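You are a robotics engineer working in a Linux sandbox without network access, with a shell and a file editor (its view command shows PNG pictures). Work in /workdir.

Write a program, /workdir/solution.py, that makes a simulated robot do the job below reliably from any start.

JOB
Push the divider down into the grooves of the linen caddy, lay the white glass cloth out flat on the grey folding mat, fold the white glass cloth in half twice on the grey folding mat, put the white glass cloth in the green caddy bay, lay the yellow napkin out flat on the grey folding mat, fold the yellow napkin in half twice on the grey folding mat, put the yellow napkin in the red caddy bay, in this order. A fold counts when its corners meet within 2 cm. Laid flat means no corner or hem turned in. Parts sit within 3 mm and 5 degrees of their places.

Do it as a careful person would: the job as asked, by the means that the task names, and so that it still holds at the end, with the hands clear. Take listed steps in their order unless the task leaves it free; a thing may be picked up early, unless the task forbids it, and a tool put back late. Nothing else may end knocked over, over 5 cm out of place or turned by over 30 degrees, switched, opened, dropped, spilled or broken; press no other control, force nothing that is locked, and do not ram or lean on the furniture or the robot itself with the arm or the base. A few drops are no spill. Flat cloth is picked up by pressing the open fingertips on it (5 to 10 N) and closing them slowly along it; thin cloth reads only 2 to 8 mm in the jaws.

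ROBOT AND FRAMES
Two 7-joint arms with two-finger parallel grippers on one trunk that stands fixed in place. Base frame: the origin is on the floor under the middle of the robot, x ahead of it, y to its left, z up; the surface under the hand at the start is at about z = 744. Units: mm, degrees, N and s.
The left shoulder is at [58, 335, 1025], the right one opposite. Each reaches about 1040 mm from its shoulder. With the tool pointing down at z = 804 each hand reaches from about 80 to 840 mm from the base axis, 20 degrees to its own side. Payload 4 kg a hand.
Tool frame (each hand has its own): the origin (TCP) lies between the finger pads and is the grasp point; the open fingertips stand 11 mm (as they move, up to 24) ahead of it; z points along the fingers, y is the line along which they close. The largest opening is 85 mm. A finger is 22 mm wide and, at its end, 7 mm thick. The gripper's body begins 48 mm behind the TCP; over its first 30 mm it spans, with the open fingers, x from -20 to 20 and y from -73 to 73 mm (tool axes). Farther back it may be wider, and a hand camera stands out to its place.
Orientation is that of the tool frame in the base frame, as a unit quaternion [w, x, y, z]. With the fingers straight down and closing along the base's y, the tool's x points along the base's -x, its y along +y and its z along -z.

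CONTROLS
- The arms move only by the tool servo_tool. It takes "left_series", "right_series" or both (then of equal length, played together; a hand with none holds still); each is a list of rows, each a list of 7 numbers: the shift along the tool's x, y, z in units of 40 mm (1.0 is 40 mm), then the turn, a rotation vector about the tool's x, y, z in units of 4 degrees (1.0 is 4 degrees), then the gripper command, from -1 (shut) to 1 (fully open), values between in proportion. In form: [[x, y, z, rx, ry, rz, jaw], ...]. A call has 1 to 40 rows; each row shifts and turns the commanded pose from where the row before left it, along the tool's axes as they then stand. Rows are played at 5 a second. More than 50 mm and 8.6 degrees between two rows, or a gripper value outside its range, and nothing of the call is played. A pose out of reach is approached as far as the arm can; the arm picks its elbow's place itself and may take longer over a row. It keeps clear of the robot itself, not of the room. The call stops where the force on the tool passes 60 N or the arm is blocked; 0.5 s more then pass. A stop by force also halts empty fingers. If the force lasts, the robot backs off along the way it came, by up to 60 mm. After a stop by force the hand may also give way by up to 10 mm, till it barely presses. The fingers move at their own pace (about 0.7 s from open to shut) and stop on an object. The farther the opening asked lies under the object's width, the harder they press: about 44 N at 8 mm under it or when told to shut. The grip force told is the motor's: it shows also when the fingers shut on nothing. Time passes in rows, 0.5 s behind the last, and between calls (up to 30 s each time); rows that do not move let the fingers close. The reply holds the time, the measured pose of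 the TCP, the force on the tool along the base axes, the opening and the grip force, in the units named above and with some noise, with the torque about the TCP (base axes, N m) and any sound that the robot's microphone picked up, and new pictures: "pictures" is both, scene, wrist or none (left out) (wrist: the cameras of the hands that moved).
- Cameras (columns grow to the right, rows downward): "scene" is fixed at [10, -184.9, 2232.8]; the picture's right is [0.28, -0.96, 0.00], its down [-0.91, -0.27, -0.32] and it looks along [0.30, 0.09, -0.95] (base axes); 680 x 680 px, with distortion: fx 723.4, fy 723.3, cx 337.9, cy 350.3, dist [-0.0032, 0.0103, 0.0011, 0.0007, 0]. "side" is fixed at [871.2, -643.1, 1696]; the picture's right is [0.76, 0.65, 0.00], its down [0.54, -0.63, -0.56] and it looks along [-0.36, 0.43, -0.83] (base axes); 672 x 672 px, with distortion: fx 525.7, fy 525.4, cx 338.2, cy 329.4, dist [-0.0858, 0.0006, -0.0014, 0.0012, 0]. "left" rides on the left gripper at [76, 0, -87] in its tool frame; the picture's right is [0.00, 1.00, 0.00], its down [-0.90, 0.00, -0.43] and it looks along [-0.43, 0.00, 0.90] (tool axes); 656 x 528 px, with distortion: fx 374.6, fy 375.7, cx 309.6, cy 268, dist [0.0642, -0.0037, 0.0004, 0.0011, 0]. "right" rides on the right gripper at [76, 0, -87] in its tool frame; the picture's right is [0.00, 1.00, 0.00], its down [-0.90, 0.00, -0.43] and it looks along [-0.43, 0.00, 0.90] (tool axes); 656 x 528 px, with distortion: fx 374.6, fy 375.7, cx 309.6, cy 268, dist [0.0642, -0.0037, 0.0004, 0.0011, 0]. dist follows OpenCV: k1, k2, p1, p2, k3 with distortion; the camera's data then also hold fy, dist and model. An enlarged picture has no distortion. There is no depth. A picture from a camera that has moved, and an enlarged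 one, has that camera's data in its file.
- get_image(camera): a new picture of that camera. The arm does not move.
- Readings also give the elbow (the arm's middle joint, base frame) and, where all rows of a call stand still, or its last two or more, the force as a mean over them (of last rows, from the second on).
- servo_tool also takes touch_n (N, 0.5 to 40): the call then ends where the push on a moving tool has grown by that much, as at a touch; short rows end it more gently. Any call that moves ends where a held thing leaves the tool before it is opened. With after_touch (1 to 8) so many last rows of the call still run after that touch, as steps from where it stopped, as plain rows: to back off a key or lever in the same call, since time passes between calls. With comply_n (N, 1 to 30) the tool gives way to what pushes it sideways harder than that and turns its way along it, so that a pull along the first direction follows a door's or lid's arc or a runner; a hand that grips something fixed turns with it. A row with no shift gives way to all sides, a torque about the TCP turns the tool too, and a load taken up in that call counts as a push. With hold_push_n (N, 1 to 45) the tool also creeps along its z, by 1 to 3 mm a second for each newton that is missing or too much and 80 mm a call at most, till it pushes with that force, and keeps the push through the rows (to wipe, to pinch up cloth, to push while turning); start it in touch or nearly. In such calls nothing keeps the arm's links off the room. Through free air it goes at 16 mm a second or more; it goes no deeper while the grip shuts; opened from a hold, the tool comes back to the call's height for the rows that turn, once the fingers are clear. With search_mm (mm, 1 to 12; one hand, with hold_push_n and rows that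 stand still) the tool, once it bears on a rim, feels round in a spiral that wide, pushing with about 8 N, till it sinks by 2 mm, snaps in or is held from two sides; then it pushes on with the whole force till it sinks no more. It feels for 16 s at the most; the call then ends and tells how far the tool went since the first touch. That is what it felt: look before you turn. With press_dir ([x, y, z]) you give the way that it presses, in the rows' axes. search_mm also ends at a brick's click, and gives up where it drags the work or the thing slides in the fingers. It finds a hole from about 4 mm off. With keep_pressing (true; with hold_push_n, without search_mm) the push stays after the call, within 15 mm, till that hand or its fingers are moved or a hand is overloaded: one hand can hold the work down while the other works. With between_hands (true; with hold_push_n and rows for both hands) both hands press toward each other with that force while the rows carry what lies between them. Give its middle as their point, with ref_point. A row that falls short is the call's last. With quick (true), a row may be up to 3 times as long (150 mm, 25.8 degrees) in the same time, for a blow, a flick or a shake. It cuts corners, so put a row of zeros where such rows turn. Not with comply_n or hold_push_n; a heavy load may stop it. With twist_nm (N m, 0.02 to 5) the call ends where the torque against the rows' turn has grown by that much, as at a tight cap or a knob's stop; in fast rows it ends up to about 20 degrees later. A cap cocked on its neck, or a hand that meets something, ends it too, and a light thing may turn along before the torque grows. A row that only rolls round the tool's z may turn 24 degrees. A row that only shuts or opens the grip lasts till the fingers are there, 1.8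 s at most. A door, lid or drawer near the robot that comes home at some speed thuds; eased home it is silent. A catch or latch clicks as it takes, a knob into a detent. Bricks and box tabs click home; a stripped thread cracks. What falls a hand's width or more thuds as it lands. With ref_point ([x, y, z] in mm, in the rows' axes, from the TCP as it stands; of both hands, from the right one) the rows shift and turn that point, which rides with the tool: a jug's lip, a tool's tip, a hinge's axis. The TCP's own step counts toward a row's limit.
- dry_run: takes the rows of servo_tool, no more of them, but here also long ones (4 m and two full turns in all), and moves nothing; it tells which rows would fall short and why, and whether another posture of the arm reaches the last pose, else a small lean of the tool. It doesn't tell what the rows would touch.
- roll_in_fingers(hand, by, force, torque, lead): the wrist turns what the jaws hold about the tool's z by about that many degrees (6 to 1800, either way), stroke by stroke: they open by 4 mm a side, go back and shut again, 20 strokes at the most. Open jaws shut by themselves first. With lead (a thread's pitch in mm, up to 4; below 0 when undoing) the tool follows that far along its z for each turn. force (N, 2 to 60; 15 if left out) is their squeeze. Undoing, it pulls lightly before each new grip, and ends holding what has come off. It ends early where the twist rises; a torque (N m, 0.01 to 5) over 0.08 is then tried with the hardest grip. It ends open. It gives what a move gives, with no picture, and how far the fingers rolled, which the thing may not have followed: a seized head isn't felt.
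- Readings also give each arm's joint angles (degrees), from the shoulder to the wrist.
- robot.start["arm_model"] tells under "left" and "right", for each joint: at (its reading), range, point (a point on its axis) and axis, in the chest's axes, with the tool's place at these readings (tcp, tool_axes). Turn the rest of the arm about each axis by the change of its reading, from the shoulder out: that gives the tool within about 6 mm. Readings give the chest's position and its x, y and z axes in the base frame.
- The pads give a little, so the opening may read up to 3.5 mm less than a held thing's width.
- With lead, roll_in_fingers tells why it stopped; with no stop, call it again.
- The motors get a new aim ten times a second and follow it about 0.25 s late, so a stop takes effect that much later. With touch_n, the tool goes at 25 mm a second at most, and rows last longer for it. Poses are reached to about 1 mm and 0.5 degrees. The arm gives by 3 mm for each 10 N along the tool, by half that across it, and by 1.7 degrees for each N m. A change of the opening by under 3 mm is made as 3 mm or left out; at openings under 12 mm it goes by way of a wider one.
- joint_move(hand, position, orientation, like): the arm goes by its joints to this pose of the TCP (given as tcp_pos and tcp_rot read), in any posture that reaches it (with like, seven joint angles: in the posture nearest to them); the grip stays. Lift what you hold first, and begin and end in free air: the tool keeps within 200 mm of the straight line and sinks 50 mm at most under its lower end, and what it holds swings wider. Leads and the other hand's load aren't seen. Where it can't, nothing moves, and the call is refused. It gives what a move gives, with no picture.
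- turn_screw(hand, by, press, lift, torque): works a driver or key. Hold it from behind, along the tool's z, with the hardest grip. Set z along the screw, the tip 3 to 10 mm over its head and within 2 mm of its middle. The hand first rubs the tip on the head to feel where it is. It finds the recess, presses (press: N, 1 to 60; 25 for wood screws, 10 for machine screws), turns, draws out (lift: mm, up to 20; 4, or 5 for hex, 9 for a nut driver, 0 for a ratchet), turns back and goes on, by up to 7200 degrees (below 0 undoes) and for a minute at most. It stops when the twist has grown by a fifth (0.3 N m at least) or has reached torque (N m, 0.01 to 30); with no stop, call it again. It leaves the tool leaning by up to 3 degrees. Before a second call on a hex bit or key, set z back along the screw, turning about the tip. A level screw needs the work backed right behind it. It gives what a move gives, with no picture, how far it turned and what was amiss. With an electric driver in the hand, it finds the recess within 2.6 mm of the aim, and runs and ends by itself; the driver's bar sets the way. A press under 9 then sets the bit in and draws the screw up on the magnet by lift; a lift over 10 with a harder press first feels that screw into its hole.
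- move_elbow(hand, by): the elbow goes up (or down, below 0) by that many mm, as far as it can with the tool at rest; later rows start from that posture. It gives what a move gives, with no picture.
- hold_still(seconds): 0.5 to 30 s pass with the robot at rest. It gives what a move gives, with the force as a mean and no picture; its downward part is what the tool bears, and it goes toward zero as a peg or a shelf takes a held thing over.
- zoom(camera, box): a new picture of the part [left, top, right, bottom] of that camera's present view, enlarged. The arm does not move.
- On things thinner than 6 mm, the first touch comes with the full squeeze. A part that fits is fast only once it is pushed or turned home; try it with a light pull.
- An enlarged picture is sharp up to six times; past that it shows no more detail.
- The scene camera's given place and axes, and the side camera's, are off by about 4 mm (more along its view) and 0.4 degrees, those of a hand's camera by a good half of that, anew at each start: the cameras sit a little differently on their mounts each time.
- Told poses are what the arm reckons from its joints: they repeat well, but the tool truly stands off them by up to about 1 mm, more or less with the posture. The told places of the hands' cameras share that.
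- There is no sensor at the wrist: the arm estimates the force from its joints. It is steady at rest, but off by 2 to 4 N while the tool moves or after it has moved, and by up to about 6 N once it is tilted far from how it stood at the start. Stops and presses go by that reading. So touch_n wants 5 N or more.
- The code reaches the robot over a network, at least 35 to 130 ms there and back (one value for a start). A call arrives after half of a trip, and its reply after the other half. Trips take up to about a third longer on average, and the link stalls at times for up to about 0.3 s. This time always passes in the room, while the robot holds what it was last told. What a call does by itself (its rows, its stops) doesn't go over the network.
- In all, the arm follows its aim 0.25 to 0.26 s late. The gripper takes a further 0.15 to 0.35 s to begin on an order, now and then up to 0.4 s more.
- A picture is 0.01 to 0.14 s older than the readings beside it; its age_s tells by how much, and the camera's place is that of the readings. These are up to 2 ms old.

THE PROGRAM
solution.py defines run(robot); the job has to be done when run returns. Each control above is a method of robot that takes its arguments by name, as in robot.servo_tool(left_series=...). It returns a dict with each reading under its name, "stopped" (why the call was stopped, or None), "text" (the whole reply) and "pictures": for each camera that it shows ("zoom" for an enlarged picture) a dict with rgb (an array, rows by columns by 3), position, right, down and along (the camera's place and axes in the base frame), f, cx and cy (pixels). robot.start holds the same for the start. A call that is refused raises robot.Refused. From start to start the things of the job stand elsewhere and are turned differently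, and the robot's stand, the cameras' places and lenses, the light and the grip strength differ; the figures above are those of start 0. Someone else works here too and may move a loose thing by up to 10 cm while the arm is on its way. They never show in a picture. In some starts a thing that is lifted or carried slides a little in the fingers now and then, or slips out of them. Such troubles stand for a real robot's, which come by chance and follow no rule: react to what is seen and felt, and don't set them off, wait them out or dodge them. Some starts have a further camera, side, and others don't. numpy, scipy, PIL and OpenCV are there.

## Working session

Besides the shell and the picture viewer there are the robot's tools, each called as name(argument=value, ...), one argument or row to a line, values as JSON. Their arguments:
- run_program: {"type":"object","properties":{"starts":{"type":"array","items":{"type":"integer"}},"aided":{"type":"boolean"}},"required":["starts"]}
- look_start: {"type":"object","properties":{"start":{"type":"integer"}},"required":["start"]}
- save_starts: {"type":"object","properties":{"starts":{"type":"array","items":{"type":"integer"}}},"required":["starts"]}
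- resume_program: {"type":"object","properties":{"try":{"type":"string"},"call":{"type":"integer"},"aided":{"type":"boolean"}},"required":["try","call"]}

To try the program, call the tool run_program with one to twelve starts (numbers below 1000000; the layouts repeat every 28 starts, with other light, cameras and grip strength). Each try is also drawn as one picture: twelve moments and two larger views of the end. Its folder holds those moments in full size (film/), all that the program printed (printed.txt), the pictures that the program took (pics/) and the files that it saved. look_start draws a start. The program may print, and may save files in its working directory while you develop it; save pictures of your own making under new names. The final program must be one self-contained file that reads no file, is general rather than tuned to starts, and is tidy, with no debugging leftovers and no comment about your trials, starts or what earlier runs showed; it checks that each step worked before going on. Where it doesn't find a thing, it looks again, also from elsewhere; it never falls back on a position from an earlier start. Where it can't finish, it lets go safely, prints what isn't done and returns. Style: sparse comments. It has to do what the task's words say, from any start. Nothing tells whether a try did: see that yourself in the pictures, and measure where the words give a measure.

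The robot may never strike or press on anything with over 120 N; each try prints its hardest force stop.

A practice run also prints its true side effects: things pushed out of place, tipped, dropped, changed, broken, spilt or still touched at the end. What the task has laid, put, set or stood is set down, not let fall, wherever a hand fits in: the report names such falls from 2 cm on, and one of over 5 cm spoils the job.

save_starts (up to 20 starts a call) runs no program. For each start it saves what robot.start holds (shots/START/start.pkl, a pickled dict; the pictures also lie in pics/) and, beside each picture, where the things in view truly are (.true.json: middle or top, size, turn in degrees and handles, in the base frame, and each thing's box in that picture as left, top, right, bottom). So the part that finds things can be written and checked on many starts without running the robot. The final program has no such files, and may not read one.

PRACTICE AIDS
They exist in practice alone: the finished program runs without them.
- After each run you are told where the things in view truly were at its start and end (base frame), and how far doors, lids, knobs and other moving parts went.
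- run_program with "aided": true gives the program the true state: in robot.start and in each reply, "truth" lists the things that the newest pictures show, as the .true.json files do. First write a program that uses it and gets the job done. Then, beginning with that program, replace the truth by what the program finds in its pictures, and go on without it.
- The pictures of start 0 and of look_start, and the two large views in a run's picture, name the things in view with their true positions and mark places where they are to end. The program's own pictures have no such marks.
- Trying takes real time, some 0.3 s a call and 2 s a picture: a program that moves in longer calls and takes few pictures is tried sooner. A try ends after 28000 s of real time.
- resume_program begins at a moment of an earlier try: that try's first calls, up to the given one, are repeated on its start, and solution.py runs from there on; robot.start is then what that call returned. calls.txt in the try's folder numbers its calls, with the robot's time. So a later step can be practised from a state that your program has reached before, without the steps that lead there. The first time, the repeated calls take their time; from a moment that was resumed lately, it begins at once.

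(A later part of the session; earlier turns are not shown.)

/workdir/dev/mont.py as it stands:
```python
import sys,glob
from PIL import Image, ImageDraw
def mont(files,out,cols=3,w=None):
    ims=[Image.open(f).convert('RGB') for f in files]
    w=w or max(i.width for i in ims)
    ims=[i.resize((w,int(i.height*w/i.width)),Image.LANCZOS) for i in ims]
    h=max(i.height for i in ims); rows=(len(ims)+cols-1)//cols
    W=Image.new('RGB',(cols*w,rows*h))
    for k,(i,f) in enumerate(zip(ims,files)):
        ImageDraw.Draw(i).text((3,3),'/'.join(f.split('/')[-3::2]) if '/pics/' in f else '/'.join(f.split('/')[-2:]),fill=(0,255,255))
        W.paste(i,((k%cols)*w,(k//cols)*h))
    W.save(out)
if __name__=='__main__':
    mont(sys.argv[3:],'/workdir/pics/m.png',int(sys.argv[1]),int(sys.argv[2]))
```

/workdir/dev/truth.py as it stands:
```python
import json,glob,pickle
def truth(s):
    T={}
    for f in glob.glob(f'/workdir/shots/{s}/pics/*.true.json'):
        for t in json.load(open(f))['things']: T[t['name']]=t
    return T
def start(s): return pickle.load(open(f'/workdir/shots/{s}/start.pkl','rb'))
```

```bash
cd /workdir; for s in 16 44 72 100 128 156 184 212 240 268 296 324; do echo == $s; tail -n +2 runs/006_start$s/log.txt | cut -c1-150; done; head -1 runs/006_start{16,72}/log.txt
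```

```text
== 16
variant ('A', 30, 4, 0, 7)
empty [22.4, 24.7]
 pinch 3.0 [(0.0, 19.9, 765.3), (0.0, 24.4, 765.3)]
   lift [(0.0, 19.3, [-32, 14, -52]), (0.0, 24.9, [-36, -6, -50])] stopped in row 3 (right hand): the held thing left the tool; the commanded pose is 
   down [[314, 611, 741], [297, 258, 741], [574, 234, 743], [588, 596, 741]] 746.0 1.0
 pinch 6.6 [(1.9, 5.1, 765.6), (1.5, 1.6, 765.5)]
   lift [(1.5, 4.1, [-2, 10, -31]), (0.0, 21.0, [-38, -4, -51])] stopped in row 3 (right hand): the held thing left the tool; the commanded pose is no
   down [[315, 614, 741], [290, 265, 741], [566, 238, 743], [578, 599, 741]] 751.0 1.0
 pinch 8.4 [(0.0, 13.9, 765.3), (1.5, 22.7, 765.7)]
   lift [(0.0, 13.4, [-50, 8, -57]), (1.5, 24.0, [-16, -1, -16])] None
   down [[298, 608, 741], [278, 264, 741], [554, 233, 742], [571, 594, 741]] 750.0 1.0
62.9 157.18836975097656
== 44
variant ('A', 40, 4, 0, 7)
empty [20.9, 20.8]
 pinch 3.6 [(8.1, 20.0, 765.8), (0.0, 20.7, 765.6)]
   lift [(2.3, 5.7, [2, 14, -25]), (0.0, 21.2, [-44, 12, -49])] stopped in row 3 (right hand): the held thing left the tool; the commanded pose is now
   down [[315, 616, 741], [293, 275, 741], [567, 234, 742], [586, 595, 741]] 749.0 1.0
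 pinch 6.7 [(3.2, 5.1, 765.5), (4.0, 6.7, 765.8)]
   lift [(2.9, 4.7, [0, 14, -26]), (2.9, 3.2, [-14, -5, -34])] None
   down [[309, 622, 742], [278, 276, 740], [534, 230, 742], [568, 590, 741]] 757.0 1.0
 pinch 8.4 [(2.9, 10.9, 765.5), (2.9, 7.0, 765.8)]
   lift [(2.3, 11.6, [-8, 11, -37]), (2.9, 6.2, [-6, -8, -42])] None
   down [[302, 621, 741], [279, 271, 742], [527, 231, 743], [560, 588, 741]] 755.0 0.97
63.5 152.79795002937317
== 72
variant ('A', 40, -3, 4, 7)
empty [18.5, 18.8]
 pinch 7.4 [(4.0, 3.6, 765.0), (0.0, 18.8, 765.1)]
   lift [(2.0, 22.7, [3, 11, -30]), (0.0, 19.1, [-31, -1, -51])] stopped in row 3 (right hand): the held thing left the tool; the commanded pose is no
   down [[334, 615, 741], [299, 262, 741], [577, 233, 743], [594, 594, 741]] 754.0 1.0
 pinch 6.6 [(2.4, 7.7, 765.2), (0.0, 16.9, 765.3)]
   lift [(2.0, 6.8, [6, 0, -39]), (0.0, 17.3, [-39, -5, -50])] stopped in row 3 (right hand): the held thing left the tool; the commanded pose is now 
   down [[340, 612, 741], [291, 268, 741], [561, 221, 742], [599, 578, 741]] 751.0 1.0
 pinch 8.8 [(2.4, 5.6, 765.5), (0.0, 8.4, 765.1)]
   lift [(1.6, 3.6, [2, 7, -36]), (0.0, 8.3, [-36, -8, -53])] stopped in row 3 (right hand): the held thing left the tool; the commanded pose is now t
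   down [[346, 613, 743], [286, 268, 741], [552, 221, 742], [602, 574, 741]] 753.0 1.0
64.3 161.03367257118225
== 100
variant ('A', 50, -3, 4, 7)
empty [33.6, 32.2]
 pinch 7.6 [(2.5, 42.7, 765.2), (0.3, 2.6, 765.4)]
   lift [(2.5, 42.6, [3, 12, -24]), (0.0, 0.1, [-34, -3, -52])] stopped in row 3 (right hand): the held thing left the tool; the commanded pose is now
   down [[317, 611, 741], [301, 262, 741], [579, 236, 743], [589, 598, 741]] 748.0 1.0
 pinch 6.6 [(2.5, 34.2, 764.8), (2.0, 1.0, 765.2)]
   lift [(2.5, 34.4, [2, 16, -24]), (0.0, 34.7, [-40, -8, -54])] None
   down [[314, 613, 741], [297, 263, 741], [572, 236, 743], [583, 598, 741]] 751.0 1.0
 pinch 13.0 [(3.6, 8.2, 764.7), (2.8, 11.8, 765.4)]
   lift [(2.8, 5.3, [2, 13, -24]), (2.8, 11.1, [1, -14, -24])] None
   down [[307, 613, 741], [305, 263, 742], [566, 238, 743], [578, 599, 741]] 756.0 1.0
72.9 184.707435131073
== 128
variant ('B', 30, 4, 0, 7)
empty [23.9, 31.6]
 pinch 7.6 [(7.1, 13.1, 766.3), (2.1, 39.9, 765.8)]
   lift [(5.2, 5.2, [-18, -1, -29]), (2.1, 39.8, [-11, -1, -25])] None
   down [[315, 585, 741], [299, 260, 744], [569, 222, 742], [593, 583, 741]] 754.0 1.0
 pinch 6.6 [(0.0, 32.6, 765.9), (2.7, 11.4, 767.3)]
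   lift [(0.0, 32.7, [-38, 18, -52]), (2.3, 11.7, [-8, -15, -29])] stopped in row 3 (left hand): the held thing left the tool; the commanded pose is n
   down [[302, 586, 741], [300, 251, 741], [572, 222, 742], [577, 584, 741]] 753.0 1.0
 pinch 4.4 [(2.1, 28.5, 766.0), (2.3, 28.1, 766.3)]
   lift [(2.1, 28.5, [-15, -1, -25]), (2.3, 27.8, [-6, -14, -28])] None
   down [[301, 590, 741], [299, 248, 741], [566, 224, 742], [578, 586, 741]] 752.0 1.0
59.1 150.5044937133789
== 156
variant ('B', 40, 4, 0, 7)
empty [18.3, 16.6]
 pinch 7.8 [(6.9, 6.6, 765.8), (6.0, 9.1, 765.6)]
   lift [(0.0, 18.7, [-39, -3, -53]), (3.3, 2.5, [-12, -12, -31])] stopped in row 3 (left hand): the held thing left the tool; the commanded pose is n
   down [[306, 584, 741], [298, 260, 741], [570, 226, 742], [583, 587, 741]] 752.0 1.0
 pinch 6.6 [(2.4, 23.0, 766.0), (4.8, 6.0, 765.6)]
   lift [(2.4, 22.8, [-15, 0, -26]), (4.5, 4.5, [-11, -5, -38])] None
   down [[305, 583, 743], [300, 258, 741], [570, 229, 742], [580, 590, 741]] 752.0 0.99
 pinch 8.2 [(3.3, 7.1, 765.7), (3.6, 5.0, 765.5)]
   lift [(2.7, 6.0, [-16, 1, -25]), (3.6, 5.3, [-6, -2, -34])] None
   down [[304, 587, 744], [294, 261, 742], [566, 228, 742], [582, 589, 741]] 751.0 0.99
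65.2 156.9136679172516
== 184
variant ('B', 40, -3, 4, 7)
empty [22.0, 22.6]
 pinch 7.6 [(2.4, 5.0, 765.1), (3.2, 4.8, 764.8)]
   lift [(2.4, 4.3, [-16, -1, -22]), (3.2, 5.2, [-12, 2, -24])] None
   down [[321, 607, 744], [294, 268, 742], [565, 225, 742], [597, 585, 741]] 751.0 1.0
 pinch 2.4 [(2.4, 28.2, 765.2), (2.4, 28.1, 764.9)]
   lift [(2.4, 28.2, [-5, 0, -12]), (2.4, 27.6, [-12, 2, -23])] None
   down [[329, 604, 752], [294, 271, 743], [565, 225, 742], [598, 585, 741]] 753.0 0.99
 pinch 8.5 [(2.7, 8.1, 764.9), (3.2, 7.1, 765.0)]
   lift [(2.7, 8.3, [-22, 1, -20]), (2.7, 7.1, [-12, 3, -22])] None
   down [[322, 602, 748], [292, 273, 743], [564, 225, 742], [597, 585, 741]] 754.0 0.99
59.7 153.666757106781
== 212
variant ('C', 40, 12, 0, 7)
empty [33.6, 33.5]
 pinch 7.8 [(2.0, 1.4, 765.6), (2.7, 13.8, 765.4)]
   lift [(0.0, 33.9, [-42, 10, -57]), (2.3, 13.1, [-10, -7, -28])] None
   down [[315, 598, 741], [305, 255, 741], [571, 222, 743], [588, 583, 741]] 753.0 1.0
 pinch 6.6 [(1.6, 2.0, 765.6), (2.7, 10.7, 765.4)]
   lift [(0.0, 33.6, [-48, 22, -56]), (2.7, 10.7, [-10, -8, -27])] None
   down [[303, 597, 741], [311, 255, 741], [571, 231, 743], [575, 592, 741]] 753.0 1.0
 pinch 9.5 [(0.0, 29.5, 765.4), (2.3, 41.7, 765.3)]
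   lift [(0.0, 30.0, [-40, 18, -57]), (2.3, 41.6, [-11, -8, -28])] None
   down [[298, 592, 741], [310, 249, 741], [567, 227, 742], [569, 588, 741]] 755.0 1.0
66.2 177.88337898254395
== 240
variant ('A', 30, 8, 0, 7)
empty [19.6, 12.9]
 pinch 3.8 [(0.0, 19.2, 765.2), (0.0, 18.3, 765.2)]
   lift [(0.0, 19.5, [-34, 15, -51]), (0.0, 18.6, [-37, -2, -48])] stopped in row 3 (left hand): the held thing left the tool; the commanded pose is n
   down [[320, 613, 741], [299, 261, 741], [573, 230, 743], [594, 592, 741]] 743.0 1.0
 pinch 6.7 [(0.8, 1.8, 765.4), (0.0, 19.2, 765.2)]
   lift [(0.0, 0.2, [-47, 12, -42]), (0.0, 18.9, [-44, -6, -51])] stopped in row 3 (right hand): the held thing left the tool; the commanded pose is n
   down [[307, 610, 751], [291, 265, 741], [564, 234, 743], [582, 596, 741]] 751.0 1.0
 pinch 4.0 [(0.8, 24.0, 765.5), (8.8, 23.8, 766.0)]
   lift [(0.8, 23.8, [-15, 12, -53]), (2.0, 23.7, [-14, -5, -39])] None
   down [[297, 609, 748], [291, 273, 741], [557, 237, 743], [572, 598, 741]] 757.0 1.0
57.2 142.7442548274994
== 268
variant ('A', 40, 8, 0, 10)
empty [11.5, 12.9]
 pinch 7.8 [(2.4, 20.9, 766.0), (2.8, 2.5, 765.7)]
   lift [(2.0, 20.3, [1, 16, -34]), (1.6, 21.1, [-16, 19, -40])] None
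   down [[313, 610, 741], [297, 270, 742], [567, 231, 742], [584, 592, 741]] 752.0 1.0
 pinch 6.5 [(5.6, 3.4, 765.8), (6.4, 5.9, 765.9)]
   lift [(2.4, 20.2, [-2, 13, -41]), (2.4, 20.7, [-9, 0, -41])] None
   down [[303, 607, 741], [302, 268, 741], [552, 228, 742], [573, 589, 741]] 758.0 0.95
 pinch 8.4 [(2.8, 5.5, 765.6), (2.8, 8.5, 765.8)]
   lift [(2.8, 5.8, [-14, 14, -36]), (2.8, 9.0, [-18, -10, -32])] None
   down [[289, 598, 741], [307, 259, 741], [547, 232, 742], [559, 594, 741]] 758.0 0.95
66.5 175.87983465194702
== 296
variant ('A', 30, -3, 5, 7)
empty [12.0, 17.3]
 pinch 7.2 [(1.5, 3.9, 764.9), (0.4, 2.9, 765.1)]
   lift [(0.0, 0.2, [-18, 13, -50]), (0.0, 0.1, [-20, -10, -49])] stopped in row 3 (left hand): the held thing left the tool; the commanded pose is no
   down [[324, 612, 741], [303, 256, 741], [579, 229, 743], [600, 590, 741]] 744.0 1.0
 pinch 2.4 [(0.8, 22.1, 765.1), (0.0, 16.5, 765.1)]
   lift [(0.0, 16.2, [-19, 13, -51]), (0.0, 16.3, [-22, -10, -49])] stopped in row 3 (left hand): the held thing left the tool; the commanded pose is 
   down [[327, 610, 741], [304, 257, 741], [579, 229, 743], [600, 590, 741]] 744.0 1.0
 pinch 8.2 [(3.0, 5.4, 765.0), (8.0, 4.3, 765.2)]
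   lift [(0.8, 0.0, [-20, 13, -52]), (0.0, 12.0, [-24, -8, -50])] stopped in row 3 (right hand): the held thing left the tool; the commanded pose is n
   down [[328, 609, 741], [304, 259, 741], [579, 229, 743], [600, 590, 741]] 745.0 1.0
60.7 141.39105010032654
== 324
variant ('A', 24, 6, 0, 10)
empty [21.1, 21.6]
 pinch 7.6 [(1.9, 3.2, 766.0), (0.0, 23.7, 765.4)]
   lift [(0.0, 23.2, [-30, 14, -50]), (0.0, 23.6, [-31, -8, -47])] stopped in row 3 (left hand): the held thing left the tool; the commanded pose is n
   down [[319, 612, 741], [301, 256, 741], [577, 229, 743], [598, 590, 741]] 743.0 1.0
 pinch 3.2 [(0.0, 23.2, 765.8), (0.0, 18.7, 765.5)]
   lift [(0.0, 23.6, [-39, 12, -55]), (0.0, 18.5, [-32, -10, -52])] stopped in row 3 (right hand): the held thing left the tool; the commanded pose is
   down [[311, 608, 741], [302, 257, 741], [576, 235, 743], [587, 596, 741]] 744.0 1.0
 pinch 7.6 [(0.0, 23.1, 765.7), (4.5, 3.5, 765.8)]
   lift [(0.0, 23.5, [-37, 4, -52]), (1.6, 28.7, [-19, 2, -20])] stopped in row 3 (left hand): the held thing left the tool; the commanded pose is now
   down [[302, 597, 741], [300, 256, 741], [575, 236, 743], [576, 598, 741]] 752.0 1.0
59.3 125.6057517528534
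==> runs/006_start16/log.txt <==
17.4 [-20.5, 12.1, -24.8, 99.2, 5.4, 70.1, -5.5] [-21.8, 12.0, -26.1, 99.4, 5.4, 69.8, -5.4]

==> runs/006_start72/log.txt <==
15.4 [-21.1, 11.9, -25.4, 99.5, 5.4, 69.8, -5.5] [-20.8, 12.0, -25.3, 99.4, 5.6, 69.9, -6.2]
```

```bash
cd /workdir
cat > dev/motion.py <<'EOF'
import math

import cv2
import numpy as np
from scipy import ndimage, optimize
from scipy.spatial.transform import Rotation

HANDS = ("left", "right")
SIDE = {"left": 1.0, "right": -1.0}
UP = np.array([0.0, 0.0, 1.0])
TIP = 24.0
SHUT = 0.0


class Trouble(Exception):
    pass


def norm(v):
    return float(np.linalg.norm(v))


def unit(v):
    return np.asarray(v, float) / max(norm(v), 1e-9)


def at(p, z):
    return np.array([p[0], p[1], z], float)


def flat(v):
    return at(v, 0.0)


def heading(v):
    return math.degrees(math.atan2(v[1], v[0]))


def toward(degrees):
    return np.array([math.cos(math.radians(degrees)), math.sin(math.radians(degrees)), 0.0])


def turned(axis, degrees):
    return Rotation.from_rotvec(unit(axis) * math.radians(degrees)).as_matrix()


def upright(yaw):
    """Fingers down; at yaw 180 they close along y with the camera on the far side."""
    return turned(UP, yaw) @ np.diag([-1.0, 1.0, -1.0])


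def leaned(frame, way, degrees):
    """The frame with its wrist tipped toward a level direction."""
    return turned(np.cross(UP, way), degrees) @ frame


def split(frame):
    """Lean (a rotation vector) and yaw in 0..360, the span that the last joint covers."""
    back = -frame[:, 2]
    lean = unit(np.cross(UP, back)) * math.acos(np.clip(back[2], -1, 1))
    level = Rotation.from_rotvec(-lean).as_matrix() @ frame
    return lean, heading(-level[:, 0]) % 360


def blend(a, b, t):
    (lean_a, yaw_a), (lean_b, yaw_b) = split(a), split(b)
    lean = Rotation.from_rotvec(lean_a + (lean_b - lean_a) * t).as_matrix()
    return lean @ upright(yaw_a + (yaw_b - yaw_a) * t)


def angle_between(a, b):
    return math.degrees(Rotation.from_matrix(a.T @ b).magnitude())


def closing_along(way, near_yaw=180.0):
    return upright((heading(way) - 90 - near_yaw + 90) % 180 - 90 + near_yaw)


class Arms:
    def __init__(self, robot):
        self.robot = robot
        self.now = dict(robot.start)
        self.opening = {h: 85.0 for h in HANDS}
        chest = np.array(robot.start["chest position"], float)
        self.shoulder, self.span, self.hand_length = {}, {}, {}
        for h in HANDS:
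            model = robot.start["arm_model"][h]
            points = np.array(model["point"], float)
            self.shoulder[h] = chest + points[1]
            self.span[h] = norm(points[3] - points[1]) + norm(points[5] - points[3])
            self.hand_length[h] = norm(model["tcp"] - points[5])

    def call(self, control, **arguments):
        reply = getattr(self.robot, control)(**arguments)
        self.now.update(reply)
        return reply

    def place(self, h):
        return np.array(self.now[h + "_tcp_pos"], float)

    def frame(self, h):
        w, x, y, z = self.now[h + "_tcp_rot"]
        return Rotation.from_quat([x, y, z, w]).as_matrix()

    def tip(self, h):
        return self.place(h) + TIP * self.frame(h)[:, 2]

    def width(self, h):
        return self.now[h + "_width"]

    def force(self, h):
        return np.array(self.now[h + "_ft_force"], float)

    def spare_reach(self, h, place, frame):
        wrist = place - self.hand_length[h] * frame[:, 2]
        return self.span[h] - 12 - norm(wrist - self.shoulder[h])

    def rows(self, h, poses):
        p, f = self.place(h), self.frame(h)
        rows = []
        for q, g, opening in poses:
            turn = Rotation.from_matrix(f.T @ g).as_rotvec(degrees=True)
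            rows.append([*map(float, f.T @ (q - p) / 40), *map(float, turn / 4), opening / 42.5 - 1])
            p, f = q, g
        return rows

    def follow(self, paths, step=40.0, turn=7.0, **options):
        """Plays lists of (place, frame, opening), equally long for both hands, cut into rows."""
        last = {h: (self.place(h), self.frame(h)) for h in paths}
        poses = {h: [] for h in paths}
        for i in range(len(next(iter(paths.values())))):
            count = 1
            for h, path in paths.items():
                (p, f), (q, g, _) = last[h], path[i]
                swing = sum(angle_between(blend(f, g, t), blend(f, g, t + 0.5)) for t in (0, 0.5))
                count = max(count, math.ceil(norm(q - p) / step), math.ceil(swing / turn))
            for h, path in paths.items():
                (p, f), (q, g, opening) = last[h], path[i]
                poses[h] += [(p + (q - p) * k / count, blend(f, g, k / count), opening)
                             for k in range(1, count + 1)]
                last[h] = q, g
        total = len(next(iter(poses.values())))
        for i in range(0, total, 40):
            series = {h + "_series": self.rows(h, poses[h][i:i + 40]) for h in poses}
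            reply = self.call("servo_tool", **series, **options)
            for h in poses:
                self.opening[h] = poses[h][i:i + 40][-1][2]
            if reply["stopped"]:
                break
        return reply

    def pose(self, h, place=None, frame=None, opening=None):
        return (self.place(h) if place is None else np.asarray(place, float),
                self.frame(h) if frame is None else frame,
                self.opening[h] if opening is None else float(opening))

    def move(self, goals, **options):
        return self.follow({h: [self.pose(h, *goal)] for h, goal in goals.items()}, **options)

    def shift(self, hands, by, **options):
        return self.move({h: (self.place(h) + by,) for h in hands}, **options)

    def grip(self, hands, opening):
        return self.move({h: (None, None, opening) for h in hands})

    def travel(self, goals, height=870.0):
        """Up, across and down, to (place, frame, opening) of each hand."""
        paths = {}
        for h, goal in goals.items():
            q, g, opening = self.pose(h, *goal)
            p = self.place(h)
            paths[h] = [self.pose(h, at(p, max(p[2], height))),
                        (at(q, max(q[2], height)), g, opening), (q, g, opening)]
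        return self.follow(paths)

    def unwind(self):
        for h in HANDS:
            x, y, z, w = Rotation.from_matrix(upright(180)).as_quat()
            self.call("joint_move", hand=h, position=[430.0, SIDE[h] * 330, 1020.0],
                      orientation=[float(v) for v in (w, x, y, z)], like=[-25, 15, -30, 95, 8, 72, -10])
EOF
cat > dev/dbg.py <<'EOF'

import os, re, time
T0 = time.time()
def log(*a):
    with open('log.txt', 'a') as f: print(*a, file=f)
def I(v): return np.round(np.array(v, float)).astype(int).tolist()
def startno():
    return int(re.search(r'start(\d+)', os.getcwd()).group(1))
SEEN = {}
def thing(b, name):
    for t in b.now.get('truth', []): SEEN[t['name']] = t
    for n, t in SEEN.items():
        if name in n: return t
def corners(b, name): return np.array(thing(b, name)['own_corners'])
def state(b, name, tag=''):
    t = thing(b, name); log(tag, I(t['own_corners']), t['top_z'], t['lies_open'], 't', b.now['clock'])
def grips(b): return [(b.width(h), b.now[h + '_finger_force']) for h in HANDS]
EOF
cat > dev/e5.py <<'EOF'

def slide(b, h, p, by, z):
    f = closing_along(by)
    b.travel({h: (at(p, z + TIP + 12), f, SHUT)}, 830)
    b.move({h: (at(p, z + TIP + 1),)})
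    b.follow({h: [b.pose(h)] * 3}, hold_push_n=5)
    b.shift([h], by, step=12, hold_push_n=5)
    b.shift([h], UP * 40)

def pinch(b, spec, z, w=40, e=-3, roll=4, F=7, mode='inner', lean=0, yaws=None):
    # spec: hand -> (edge point, inward dir)
    goals = {}
    for h, (p, d) in spec.items():
        f = closing_along(d, (yaws or {}).get(h, 180))
        if lean:
            o = 'left' if h == 'right' else 'right'
            a = np.cross(UP, d); a = a * np.sign(a @ (p - spec[o][0]))
            f = leaned(f, a, lean)
        f = leaned(f, -d, roll)
        goals[h] = (at(p + d * (e + w / 2), z[h] + 11 * math.sin(math.radians(lean))) - TIP * f[:, 2], f, w)
    b.travel({h: (g[0] + UP * 20, g[1], w) for h, g in goals.items()}, 820)
    b.move({h: (g[0] + UP * 3, g[1]) for h, g in goals.items()})
    err = {h: I(b.place(h) - goals[h][0]) for h in spec}
    b.follow({h: [b.pose(h)] * 4 for h in spec}, hold_push_n=F)
    k = {'inner': .5, 'mid': 0, 'outer': -.5}[mode]
    ws = np.linspace(w, 10, 6)[1:]
    b.follow({h: [(b.place(h) + spec[h][1] * k * (w - x), b.frame(h), x) for x in ws] for h in spec}, hold_push_n=F)
    b.grip(spec, SHUT)
    log('  pinch', err, grips(b), b.now['clock'])

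def lay(b, name, mat, L, W, k):
    for attempt in range(3):
        C = corners(b, name)
        edge = mat[0] - 210
        for h, c, o, f in (('left', C[0], C[1], C[3]), ('right', C[1], C[0], C[2])):
            u, v = unit(flat(o - c)), unit(flat(f - c))
            by = np.zeros(3)
            x = c[0] - 0.8 * max(0, 741 - c[2])
            if x < edge + 3: by[0] = edge + 10 - x
            if h == 'right' and c[0] + by[0] > mat[0] - 175 - 28 and c[1] < mat[1] + 215 + 14 and not (c[0] > mat[0] - 175 and c[1] < mat[1] + 215 - 55):
                by[1] = mat[1] + 215 + 20 - c[1]
            if norm(by) > 0:
                p = c + u * 45 + v * 30
                p[0] = max(p[0], edge + 18)
                slide(b, h, p, by, 744); state(b, name, f' slid {h} {I(by)}')
        C = corners(b, name)
        spec = {}; z = {}
        for h, c, o, f in (('left', C[0], C[1], C[3]), ('right', C[1], C[0], C[2])):
            u, v = unit(flat(o - c)), unit(flat(f - c))
            spec[h] = (c + v * 14, u); z[h] = 744
        pinch(b, spec, z, mode=['inner', 'mid'][k % 2])
        sep = norm(b.place('left') - b.place('right'))
        r = b.shift(HANDS, np.array([8, 0, 40.]), step=15)
        C = corners(b, name)
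        log('  lift', grips(b), [I(C[i] - b.tip(h)) for i, h in enumerate(HANDS)], round(sep), r['stopped'])
        if min(b.width(h) for h in HANDS) > 1 and not r['stopped']: break
        b.shift(HANDS, np.array([-8, 0, -33.])); b.grip(HANDS, 40); b.shift(HANDS, UP * 40)
    else:
        return False
    sep = min(sep, W - 60)
    m0 = (b.tip('left') + b.tip('right')) / 2; u0 = unit(flat(b.tip('left') - b.tip('right'))); v0 = np.cross(u0, UP)
    Y = np.array([0, 1., 0])
    def both(m, u, lean, opening=SHUT):
        f = leaned(closing_along(u), -np.cross(u, UP), lean)
        return {h: (m + SIDE[h] * u * sep / 2 - TIP * f[:, 2], f, opening) for h in HANDS}
    def run(seq, **kw): return b.follow({h: [s[h] for s in seq] for h in HANDS}, **kw)
    top = 745 + L + 20
    xn = mat[0] - L / 2 + 14; xf = mat[0] + min(L / 2 + 25, 160)
    r = run([both(at(m0 + v0 * 100, 745 + 200), u0, 20), both(at(m0 + v0 * 150, top), u0, 35), both(np.array([xf, mat[1], top]), Y, 35)], step=30)
    state(b, name, ' hang'); log('   ', grips(b), r['stopped'], I(b.tip('left')), I(b.tip('right')))
    r = run([both(np.array([xf, mat[1], 745 + L]), Y, 35), both(np.array([xn + 25, mat[1], 745 + 30]), Y, 5), both(np.array([xn, mat[1], 745 + 5]), Y, 0)], step=20)
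    state(b, name, ' laid')
    b.move({h: (b.place(h) + SIDE[h] * Y * 20 + UP * 2, None, 45) for h in HANDS}, step=5)
    b.shift(HANDS, UP * 40)
    state(b, name, ' free')
    return True

def look(b, mat, tag):
    b.travel({'left': (np.array([mat[0] - 50, mat[1] + 330, 950]), upright(180)), 'right': (np.array([mat[0] + 10, mat[1], 1020]), leaned(upright(180), toward(180), 12), 85)})
    b.call('get_image', camera='right')

def fold(b, name, mat, starts, ends, kind, w, e, roll, lean=0, swing=0, short=0, yaws=None, drop=6, hi=0.42):
    # starts/ends: hand -> corner
    v = unit(flat(sum(ends.values()) - sum(starts.values())))
    spec = {}; U = {}
    for h in HANDS:
        o = 'left' if h == 'right' else 'right'
        U[h] = u = unit(flat(starts[o] - starts[h]))
        spec[h] = (starts[h] + v * 14, u) if kind == 'B' else (starts[h] + u * 16, v)
    pinch(b, spec, {h: 745 for h in HANDS}, w=w, e=e, roll=roll, lean=lean, yaws=yaws)
    paths = {}
    for h in HANDS:
        a = b.tip(h); f = b.frame(h)
        u = U[h]
        off_u = (a - starts[h]) @ u; off_v = (a - starts[h]) @ v
        z = at(ends[h] + u * off_u - v * (off_v + short), 748 + drop)
        D = norm(flat(z - a)); path = []
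        for s in np.linspace(0, 1, 15)[1:]:
            g = leaned(f, v, swing * s)
            q = a + (z - a) * (1 - math.cos(math.pi * s)) / 2 + UP * hi * D * math.sin(math.pi * s) ** 1.3 + UP * 11 * math.sin(math.radians(swing * s))
            path.append((q - TIP * g[:, 2], g, SHUT))
        paths[h] = path
    r = b.follow(paths, pictures='wrist')
    state(b, name, ' over'); log('   ', grips(b), r['stopped'], [I(b.place(h) - paths[h][-1][0]) for h in HANDS])
    if kind == 'B': b.move({h: (b.place(h) - U[h] * 20 + UP * 2, None, 45) for h in HANDS}, step=5)
    else: b.move({h: (b.place(h) + v * 20 + UP * 2, None, 45) for h in HANDS}, step=5)
    state(b, name, ' open')
    b.shift(HANDS, v * 25 + UP * 25); b.shift(HANDS, UP * 30)
    state(b, name, ' free')

def run(robot):
    b = Arms(robot); k = startno() % 12
    mat = np.array(thing(b, 'mat')['top']); log('mat', I(mat), 'variant', k)
    state(b, 'white', 'start')
    b.unwind()
    if not lay(b, 'white', mat, 280, 360, k): return
    look(b, mat, 'laid')
    C = corners(b, 'white')
    V = [dict(kind='B', w=40, e=-3, roll=4), dict(kind='B', w=40, e=-3, roll=4, swing=45), dict(kind='A', w=45, e=-3, roll=4), dict(kind='A', w=45, e=3, roll=0)][k % 4]
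    log('fold', V)
    if V.get('swing'):
        fold(b, 'white', mat, dict(left=C[3], right=C[2]), dict(left=C[0], right=C[1]), **V)
    else:
        fold(b, 'white', mat, dict(left=C[0], right=C[1]), dict(left=C[3], right=C[2]), yaws=dict(left=260, right=100) if V['kind'] == 'A' else None, **V)
    look(b, mat, 'fold')
    C = corners(b, 'white'); log('gaps', I(C[0] - C[3]), I(C[1] - C[2]), time.time() - T0)
EOF
cat dev/motion.py dev/dbg.py dev/e5.py > solution.py
```

```text
(no output)
```

run_program(
  starts=[0,1,2,7,8,9,10,11],
  aided=true,
)

```text
start 0: the program ran to its end; ended at 118 s after 53 calls; force stops 0; side effects: none; picture: runs/007_start0/film.png
truly, at the start (base frame, mm): linen caddy middle [555.0, -443.0, 761.0], turned 88.0 degrees; divider middle [758.0, 33.0, 781.0], turned -91.0 degrees; white glass cloth middle [471.0, 290.0, 742.0], its own corners [[336.0, 484.0, 741.0], [319.0, 124.0, 738.0], [597.0, 101.0, 745.0], [615.0, 462.0, 741.0]], 100% lying open; grey folding mat top [535.0, -45.0, 744.0], turned -90.0 degrees; green caddy bay top [655.0, -447.0, 747.0], turned 88.0 degrees; yellow napkin middle [695.0, 288.0, 741.0], its own corners [[524.0, 430.0, 741.0], [553.0, 129.0, 745.0], [856.0, 152.0, 741.0], [826.0, 453.0, 742.0]], 100% lying open; red caddy bay top [455.0, -439.0, 747.0], turned 88.0 degrees; slotted rest middle [758.0, 33.0, 752.0], turned -91.0 degrees
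truly, at the end (base frame, mm): linen caddy middle [555.0, -443.0, 761.0], turned 88.0 degrees; divider middle [758.0, 33.0, 781.0], turned -91.0 degrees; white glass cloth middle [607.0, -48.0, 756.0], its own corners [[592.0, 7.0, 773.0], [651.0, -193.0, 750.0], [631.0, -213.0, 745.0], [609.0, 41.0, 745.0]], 36% lying open; grey folding mat top [535.0, -45.0, 744.0], turned -90.0 degrees; green caddy bay top [655.0, -447.0, 747.0], turned 88.0 degrees; yellow napkin middle [695.0, 288.0, 741.0], its own corners [[524.0, 430.0, 741.0], [553.0, 129.0, 745.0], [856.0, 152.0, 741.0], [826.0, 453.0, 742.0]], 100% lying open; red caddy bay top [455.0, -439.0, 747.0], turned 88.0 degrees; slotted rest middle [758.0, 33.0, 752.0], turned -91.0 degrees

start 1: the program ran to its end; ended at 109 s after 44 calls; force stops 0; side effects: none; picture: runs/007_start1/film.png
truly, at the start (base frame, mm): linen caddy middle [565.0, -583.0, 761.0], turned -84.0 degrees; divider middle [782.0, -137.0, 781.0], turned -112.0 degrees; white glass cloth middle [470.0, 184.0, 741.0], its own corners [[320.0, 367.0, 740.0], [331.0, 6.0, 741.0], [611.0, 7.0, 748.0], [599.0, 368.0, 741.0]], 100% lying open; grey folding mat top [535.0, -195.0, 744.0], turned -90.0 degrees; green caddy bay top [465.0, -593.0, 747.0], turned -84.0 degrees; yellow napkin middle [682.0, 192.0, 740.0], its own corners [[537.0, 360.0, 741.0], [515.0, 58.0, 741.0], [818.0, 31.0, 741.0], [839.0, 333.0, 742.0]], 100% lying open; red caddy bay top [664.0, -573.0, 747.0], turned -84.0 degrees; slotted rest middle [782.0, -137.0, 752.0], turned -112.0 degrees
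truly, at the end (base frame, mm): linen caddy middle [565.0, -583.0, 761.0], turned -84.0 degrees; divider middle [782.0, -137.0, 781.0], turned -112.0 degrees; white glass cloth middle [443.0, -202.0, 755.0], its own corners [[404.0, -21.0, 745.0], [426.0, -363.0, 745.0], [466.0, -350.0, 783.0], [463.0, -38.0, 762.0]], 34% lying open; grey folding mat top [535.0, -195.0, 744.0], turned -90.0 degrees; green caddy bay top [465.0, -593.0, 747.0], turned -84.0 degrees; yellow napkin middle [682.0, 192.0, 740.0], its own corners [[537.0, 360.0, 741.0], [515.0, 58.0, 741.0], [818.0, 31.0, 741.0], [839.0, 333.0, 742.0]], 100% lying open; red caddy bay top [664.0, -573.0, 747.0], turned -84.0 degrees; slotted rest middle [782.0, -137.0, 752.0], turned -112.0 degrees

start 2: the program ran to its end; ended at 83 s after 39 calls; force stops 0; side effects: none; picture: runs/007_start2/film.png
truly, at the start (base frame, mm): linen caddy middle [530.0, -530.0, 761.0], turned -96.0 degrees; divider middle [734.0, -129.0, 781.0], turned -87.0 degrees; white glass cloth middle [439.0, 223.0, 741.0], its own corners [[290.0, 407.0, 741.0], [298.0, 47.0, 744.0], [579.0, 44.0, 748.0], [570.0, 405.0, 741.0]], 100% lying open; grey folding mat top [485.0, -145.0, 744.0], turned -90.0 degrees; green caddy bay top [430.0, -520.0, 747.0], turned -96.0 degrees; yellow napkin middle [729.0, 182.0, 741.0], its own corners [[581.0, 348.0, 741.0], [564.0, 46.0, 745.0], [867.0, 23.0, 741.0], [884.0, 325.0, 742.0]], 100% lying open; red caddy bay top [629.0, -540.0, 747.0], turned -96.0 degrees; slotted rest middle [734.0, -129.0, 752.0], turned -87.0 degrees
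truly, at the end (base frame, mm): linen caddy middle [530.0, -530.0, 761.0], turned -96.0 degrees; divider middle [734.0, -129.0, 781.0], turned -87.0 degrees; white glass cloth middle [547.0, -171.0, 751.0], its own corners [[625.0, -36.0, 757.0], [570.0, -336.0, 764.0], [558.0, -312.0, 746.0], [617.0, 14.0, 745.0]], 47% lying open; grey folding mat top [485.0, -145.0, 744.0], turned -90.0 degrees; green caddy bay top [430.0, -520.0, 747.0], turned -96.0 degrees; yellow napkin middle [729.0, 182.0, 741.0], its own corners [[581.0, 348.0, 741.0], [564.0, 46.0, 745.0], [867.0, 23.0, 741.0], [884.0, 325.0, 742.0]], 100% lying open; red caddy bay top [629.0, -540.0, 747.0], turned -96.0 degrees; slotted rest middle [734.0, -129.0, 752.0], turned -87.0 degrees

start 7: the program ran to its end; ended at 109 s after 44 calls; force stops 0; side effects: none; picture: runs/007_start7/film.png
truly, at the start (base frame, mm): linen caddy middle [581.0, -443.0, 761.0], turned -95.0 degrees; divider middle [755.0, -75.0, 781.0], turned -82.0 degrees; white glass cloth middle [482.0, 376.0, 741.0], its own corners [[370.0, 585.0, 741.0], [312.0, 229.0, 734.0], [585.0, 174.0, 743.0], [644.0, 530.0, 741.0]], 100% lying open; grey folding mat top [535.0, -45.0, 744.0], turned -90.0 degrees; green caddy bay top [481.0, -435.0, 747.0], turned -95.0 degrees; yellow napkin middle [729.0, 317.0, 740.0], its own corners [[606.0, 501.0, 741.0], [547.0, 205.0, 741.0], [844.0, 140.0, 741.0], [902.0, 437.0, 742.0]], 100% lying open; red caddy bay top [681.0, -452.0, 747.0], turned -95.0 degrees; slotted rest middle [755.0, -75.0, 752.0], turned -82.0 degrees
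truly, at the end (base frame, mm): linen caddy middle [581.0, -443.0, 761.0], turned -95.0 degrees; divider middle [755.0, -75.0, 781.0], turned -82.0 degrees; white glass cloth middle [609.0, -56.0, 749.0], its own corners [[612.0, 123.0, 752.0], [607.0, -231.0, 749.0], [663.0, -228.0, 745.0], [680.0, 120.0, 745.0]], 46% lying open; grey folding mat top [535.0, -45.0, 744.0], turned -90.0 degrees; green caddy bay top [481.0, -435.0, 747.0], turned -95.0 degrees; yellow napkin middle [729.0, 317.0, 741.0], its own corners [[606.0, 501.0, 741.0], [547.0, 204.0, 741.0], [844.0, 140.0, 741.0], [902.0, 437.0, 742.0]], 100% lying open; red caddy bay top [681.0, -452.0, 747.0], turned -95.0 degrees; slotted rest middle [755.0, -75.0, 752.0], turned -82.0 degrees

start 8: the program ran to its end; ended at 89 s after 59 calls; force stops 0; side effects: none; picture: runs/007_start8/film.png
truly, at the start (base frame, mm): linen caddy middle [484.0, -579.0, 761.0], turned -92.0 degrees; divider middle [662.0, -155.0, 781.0], turned -79.0 degrees; white glass cloth middle [376.0, 200.0, 741.0], its own corners [[197.0, 332.0, 706.0], [292.0, -10.0, 745.0], [561.0, 69.0, 742.0], [448.0, 412.0, 741.0]], 100% lying open; grey folding mat top [435.0, -195.0, 744.0], turned -90.0 degrees; green caddy bay top [384.0, -576.0, 747.0], turned -92.0 degrees; yellow napkin middle [655.0, 148.0, 741.0], its own corners [[500.0, 307.0, 741.0], [496.0, 5.0, 746.0], [800.0, -5.0, 741.0], [804.0, 297.0, 742.0]], 100% lying open; red caddy bay top [583.0, -582.0, 747.0], turned -92.0 degrees; leaflet middle [814.0, -479.0, 873.0], turned -90.0 degrees; slotted rest middle [662.0, -155.0, 752.0], turned -79.0 degrees
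truly, at the end (base frame, mm): linen caddy middle [484.0, -579.0, 761.0], turned -92.0 degrees; divider middle [662.0, -155.0, 781.0], turned -79.0 degrees; white glass cloth middle [372.0, 205.0, 741.0], its own corners [[199.0, 332.0, 704.0], [272.0, 32.0, 741.0], [548.0, 66.0, 742.0], [448.0, 413.0, 741.0]], 98% lying open; grey folding mat top [435.0, -195.0, 744.0], turned -90.0 degrees; green caddy bay top [384.0, -576.0, 747.0], turned -92.0 degrees; yellow napkin middle [655.0, 148.0, 741.0], its own corners [[500.0, 307.0, 741.0], [497.0, 5.0, 746.0], [800.0, -5.0, 741.0], [804.0, 297.0, 742.0]], 100% lying open; red caddy bay top [583.0, -582.0, 747.0], turned -92.0 degrees

start 9: the program ran to its end; ended at 109 s after 44 calls; force stops 0; side effects: none; picture: runs/007_start9/film.png
truly, at the start (base frame, mm): linen caddy middle [516.0, -378.0, 761.0], turned -87.0 degrees; divider middle [706.0, -34.0, 781.0], turned -92.0 degrees; white glass cloth middle [408.0, 357.0, 741.0], its own corners [[255.0, 530.0, 720.0], [281.0, 171.0, 741.0], [560.0, 188.0, 747.0], [526.0, 548.0, 741.0]], 100% lying open; grey folding mat top [485.0, 5.0, 744.0], turned -90.0 degrees; green caddy bay top [416.0, -383.0, 747.0], turned -87.0 degrees; yellow napkin middle [656.0, 383.0, 741.0], its own corners [[463.0, 492.0, 741.0], [545.0, 201.0, 745.0], [839.0, 278.0, 741.0], [756.0, 569.0, 742.0]], 100% lying open; red caddy bay top [616.0, -373.0, 747.0], turned -87.0 degrees; slotted rest middle [706.0, -34.0, 752.0], turned -92.0 degrees; leaflet middle [857.0, -289.0, 873.0], turned -92.0 degrees
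truly, at the end (base frame, mm): linen caddy middle [516.0, -378.0, 761.0], turned -87.0 degrees; divider middle [706.0, -34.0, 781.0], turned -92.0 degrees; white glass cloth middle [408.0, -1.0, 752.0], its own corners [[335.0, 167.0, 745.0], [344.0, -157.0, 745.0], [376.0, -152.0, 757.0], [426.0, 156.0, 750.0]], 43% lying open; grey folding mat top [485.0, 5.0, 744.0], turned -90.0 degrees; green caddy bay top [416.0, -383.0, 747.0], turned -87.0 degrees; yellow napkin middle [656.0, 383.0, 741.0], its own corners [[463.0, 492.0, 741.0], [545.0, 201.0, 747.0], [839.0, 278.0, 741.0], [756.0, 569.0, 742.0]], 100% lying open; red caddy bay top [616.0, -373.0, 747.0], turned -87.0 degrees; slotted rest middle [706.0, -34.0, 752.0], turned -92.0 degrees

start 10: the program ran to its end; ended at 74 s after 30 calls; force stops 0; side effects: none; picture: runs/007_start10/film.png
truly, at the start (base frame, mm): linen caddy middle [524.0, -465.0, 761.0], turned -83.0 degrees; divider middle [711.0, -80.0, 781.0], turned -93.0 degrees; white glass cloth middle [422.0, 290.0, 741.0], its own corners [[274.0, 474.0, 741.0], [281.0, 114.0, 741.0], [561.0, 111.0, 750.0], [553.0, 472.0, 741.0]], 100% lying open; grey folding mat top [485.0, -95.0, 744.0], turned -90.0 degrees; green caddy bay top [424.0, -477.0, 747.0], turned -83.0 degrees; yellow napkin middle [688.0, 261.0, 741.0], its own corners [[512.0, 397.0, 741.0], [552.0, 97.0, 746.0], [854.0, 131.0, 741.0], [814.0, 431.0, 742.0]], 100% lying open; red caddy bay top [623.0, -452.0, 747.0], turned -83.0 degrees; slotted rest middle [711.0, -80.0, 752.0], turned -93.0 degrees
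truly, at the end (base frame, mm): linen caddy middle [524.0, -465.0, 761.0], turned -83.0 degrees; divider middle [711.0, -80.0, 781.0], turned -93.0 degrees; white glass cloth middle [549.0, -101.0, 749.0], its own corners [[567.0, 82.0, 749.0], [575.0, -258.0, 766.0], [587.0, -281.0, 746.0], [625.0, 70.0, 745.0]], 46% lying open; grey folding mat top [485.0, -95.0, 744.0], turned -90.0 degrees; green caddy bay top [424.0, -477.0, 747.0], turned -83.0 degrees; yellow napkin middle [688.0, 261.0, 741.0], its own corners [[512.0, 397.0, 741.0], [552.0, 97.0, 746.0], [854.0, 131.0, 741.0], [814.0, 431.0, 742.0]], 100% lying open; red caddy bay top [623.0, -452.0, 747.0], turned -83.0 degrees; slotted rest middle [711.0, -80.0, 752.0], turned -93.0 degrees

start 11: the program ran to its end; ended at 72 s after 25 calls; force stops 0; side effects: none; picture: runs/007_start11/film.png
truly, at the start (base frame, mm): linen caddy middle [528.0, -486.0, 761.0], turned -80.0 degrees; divider middle [715.0, -19.0, 781.0], turned -75.0 degrees; white glass cloth middle [453.0, 321.0, 741.0], its own corners [[297.0, 499.0, 741.0], [320.0, 139.0, 741.0], [600.0, 148.0, 741.0], [576.0, 509.0, 741.0]], 100% lying open; grey folding mat top [485.0, -95.0, 744.0], turned -90.0 degrees; green caddy bay top [429.0, -503.0, 747.0], turned -80.0 degrees; yellow napkin middle [661.0, 326.0, 740.0], its own corners [[515.0, 493.0, 741.0], [495.0, 192.0, 741.0], [798.0, 166.0, 741.0], [817.0, 468.0, 742.0]], 100% lying open; red caddy bay top [626.0, -469.0, 747.0], turned -80.0 degrees; slotted rest middle [715.0, -19.0, 752.0], turned -75.0 degrees
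truly, at the end (base frame, mm): linen caddy middle [528.0, -486.0, 761.0], turned -80.0 degrees; divider middle [715.0, -19.0, 781.0], turned -75.0 degrees; white glass cloth middle [564.0, -104.0, 749.0], its own corners [[589.0, 85.0, 755.0], [574.0, -263.0, 748.0], [622.0, -285.0, 746.0], [608.0, 76.0, 745.0]], 45% lying open; grey folding mat top [485.0, -95.0, 744.0], turned -90.0 degrees; green caddy bay top [429.0, -503.0, 747.0], turned -80.0 degrees; yellow napkin middle [661.0, 326.0, 740.0], its own corners [[515.0, 493.0, 741.0], [495.0, 192.0, 741.0], [798.0, 166.0, 741.0], [817.0, 468.0, 742.0]], 100% lying open; red caddy bay top [626.0, -469.0, 747.0], turned -80.0 degrees; slotted rest middle [715.0, -19.0, 752.0], turned -75.0 degrees
```

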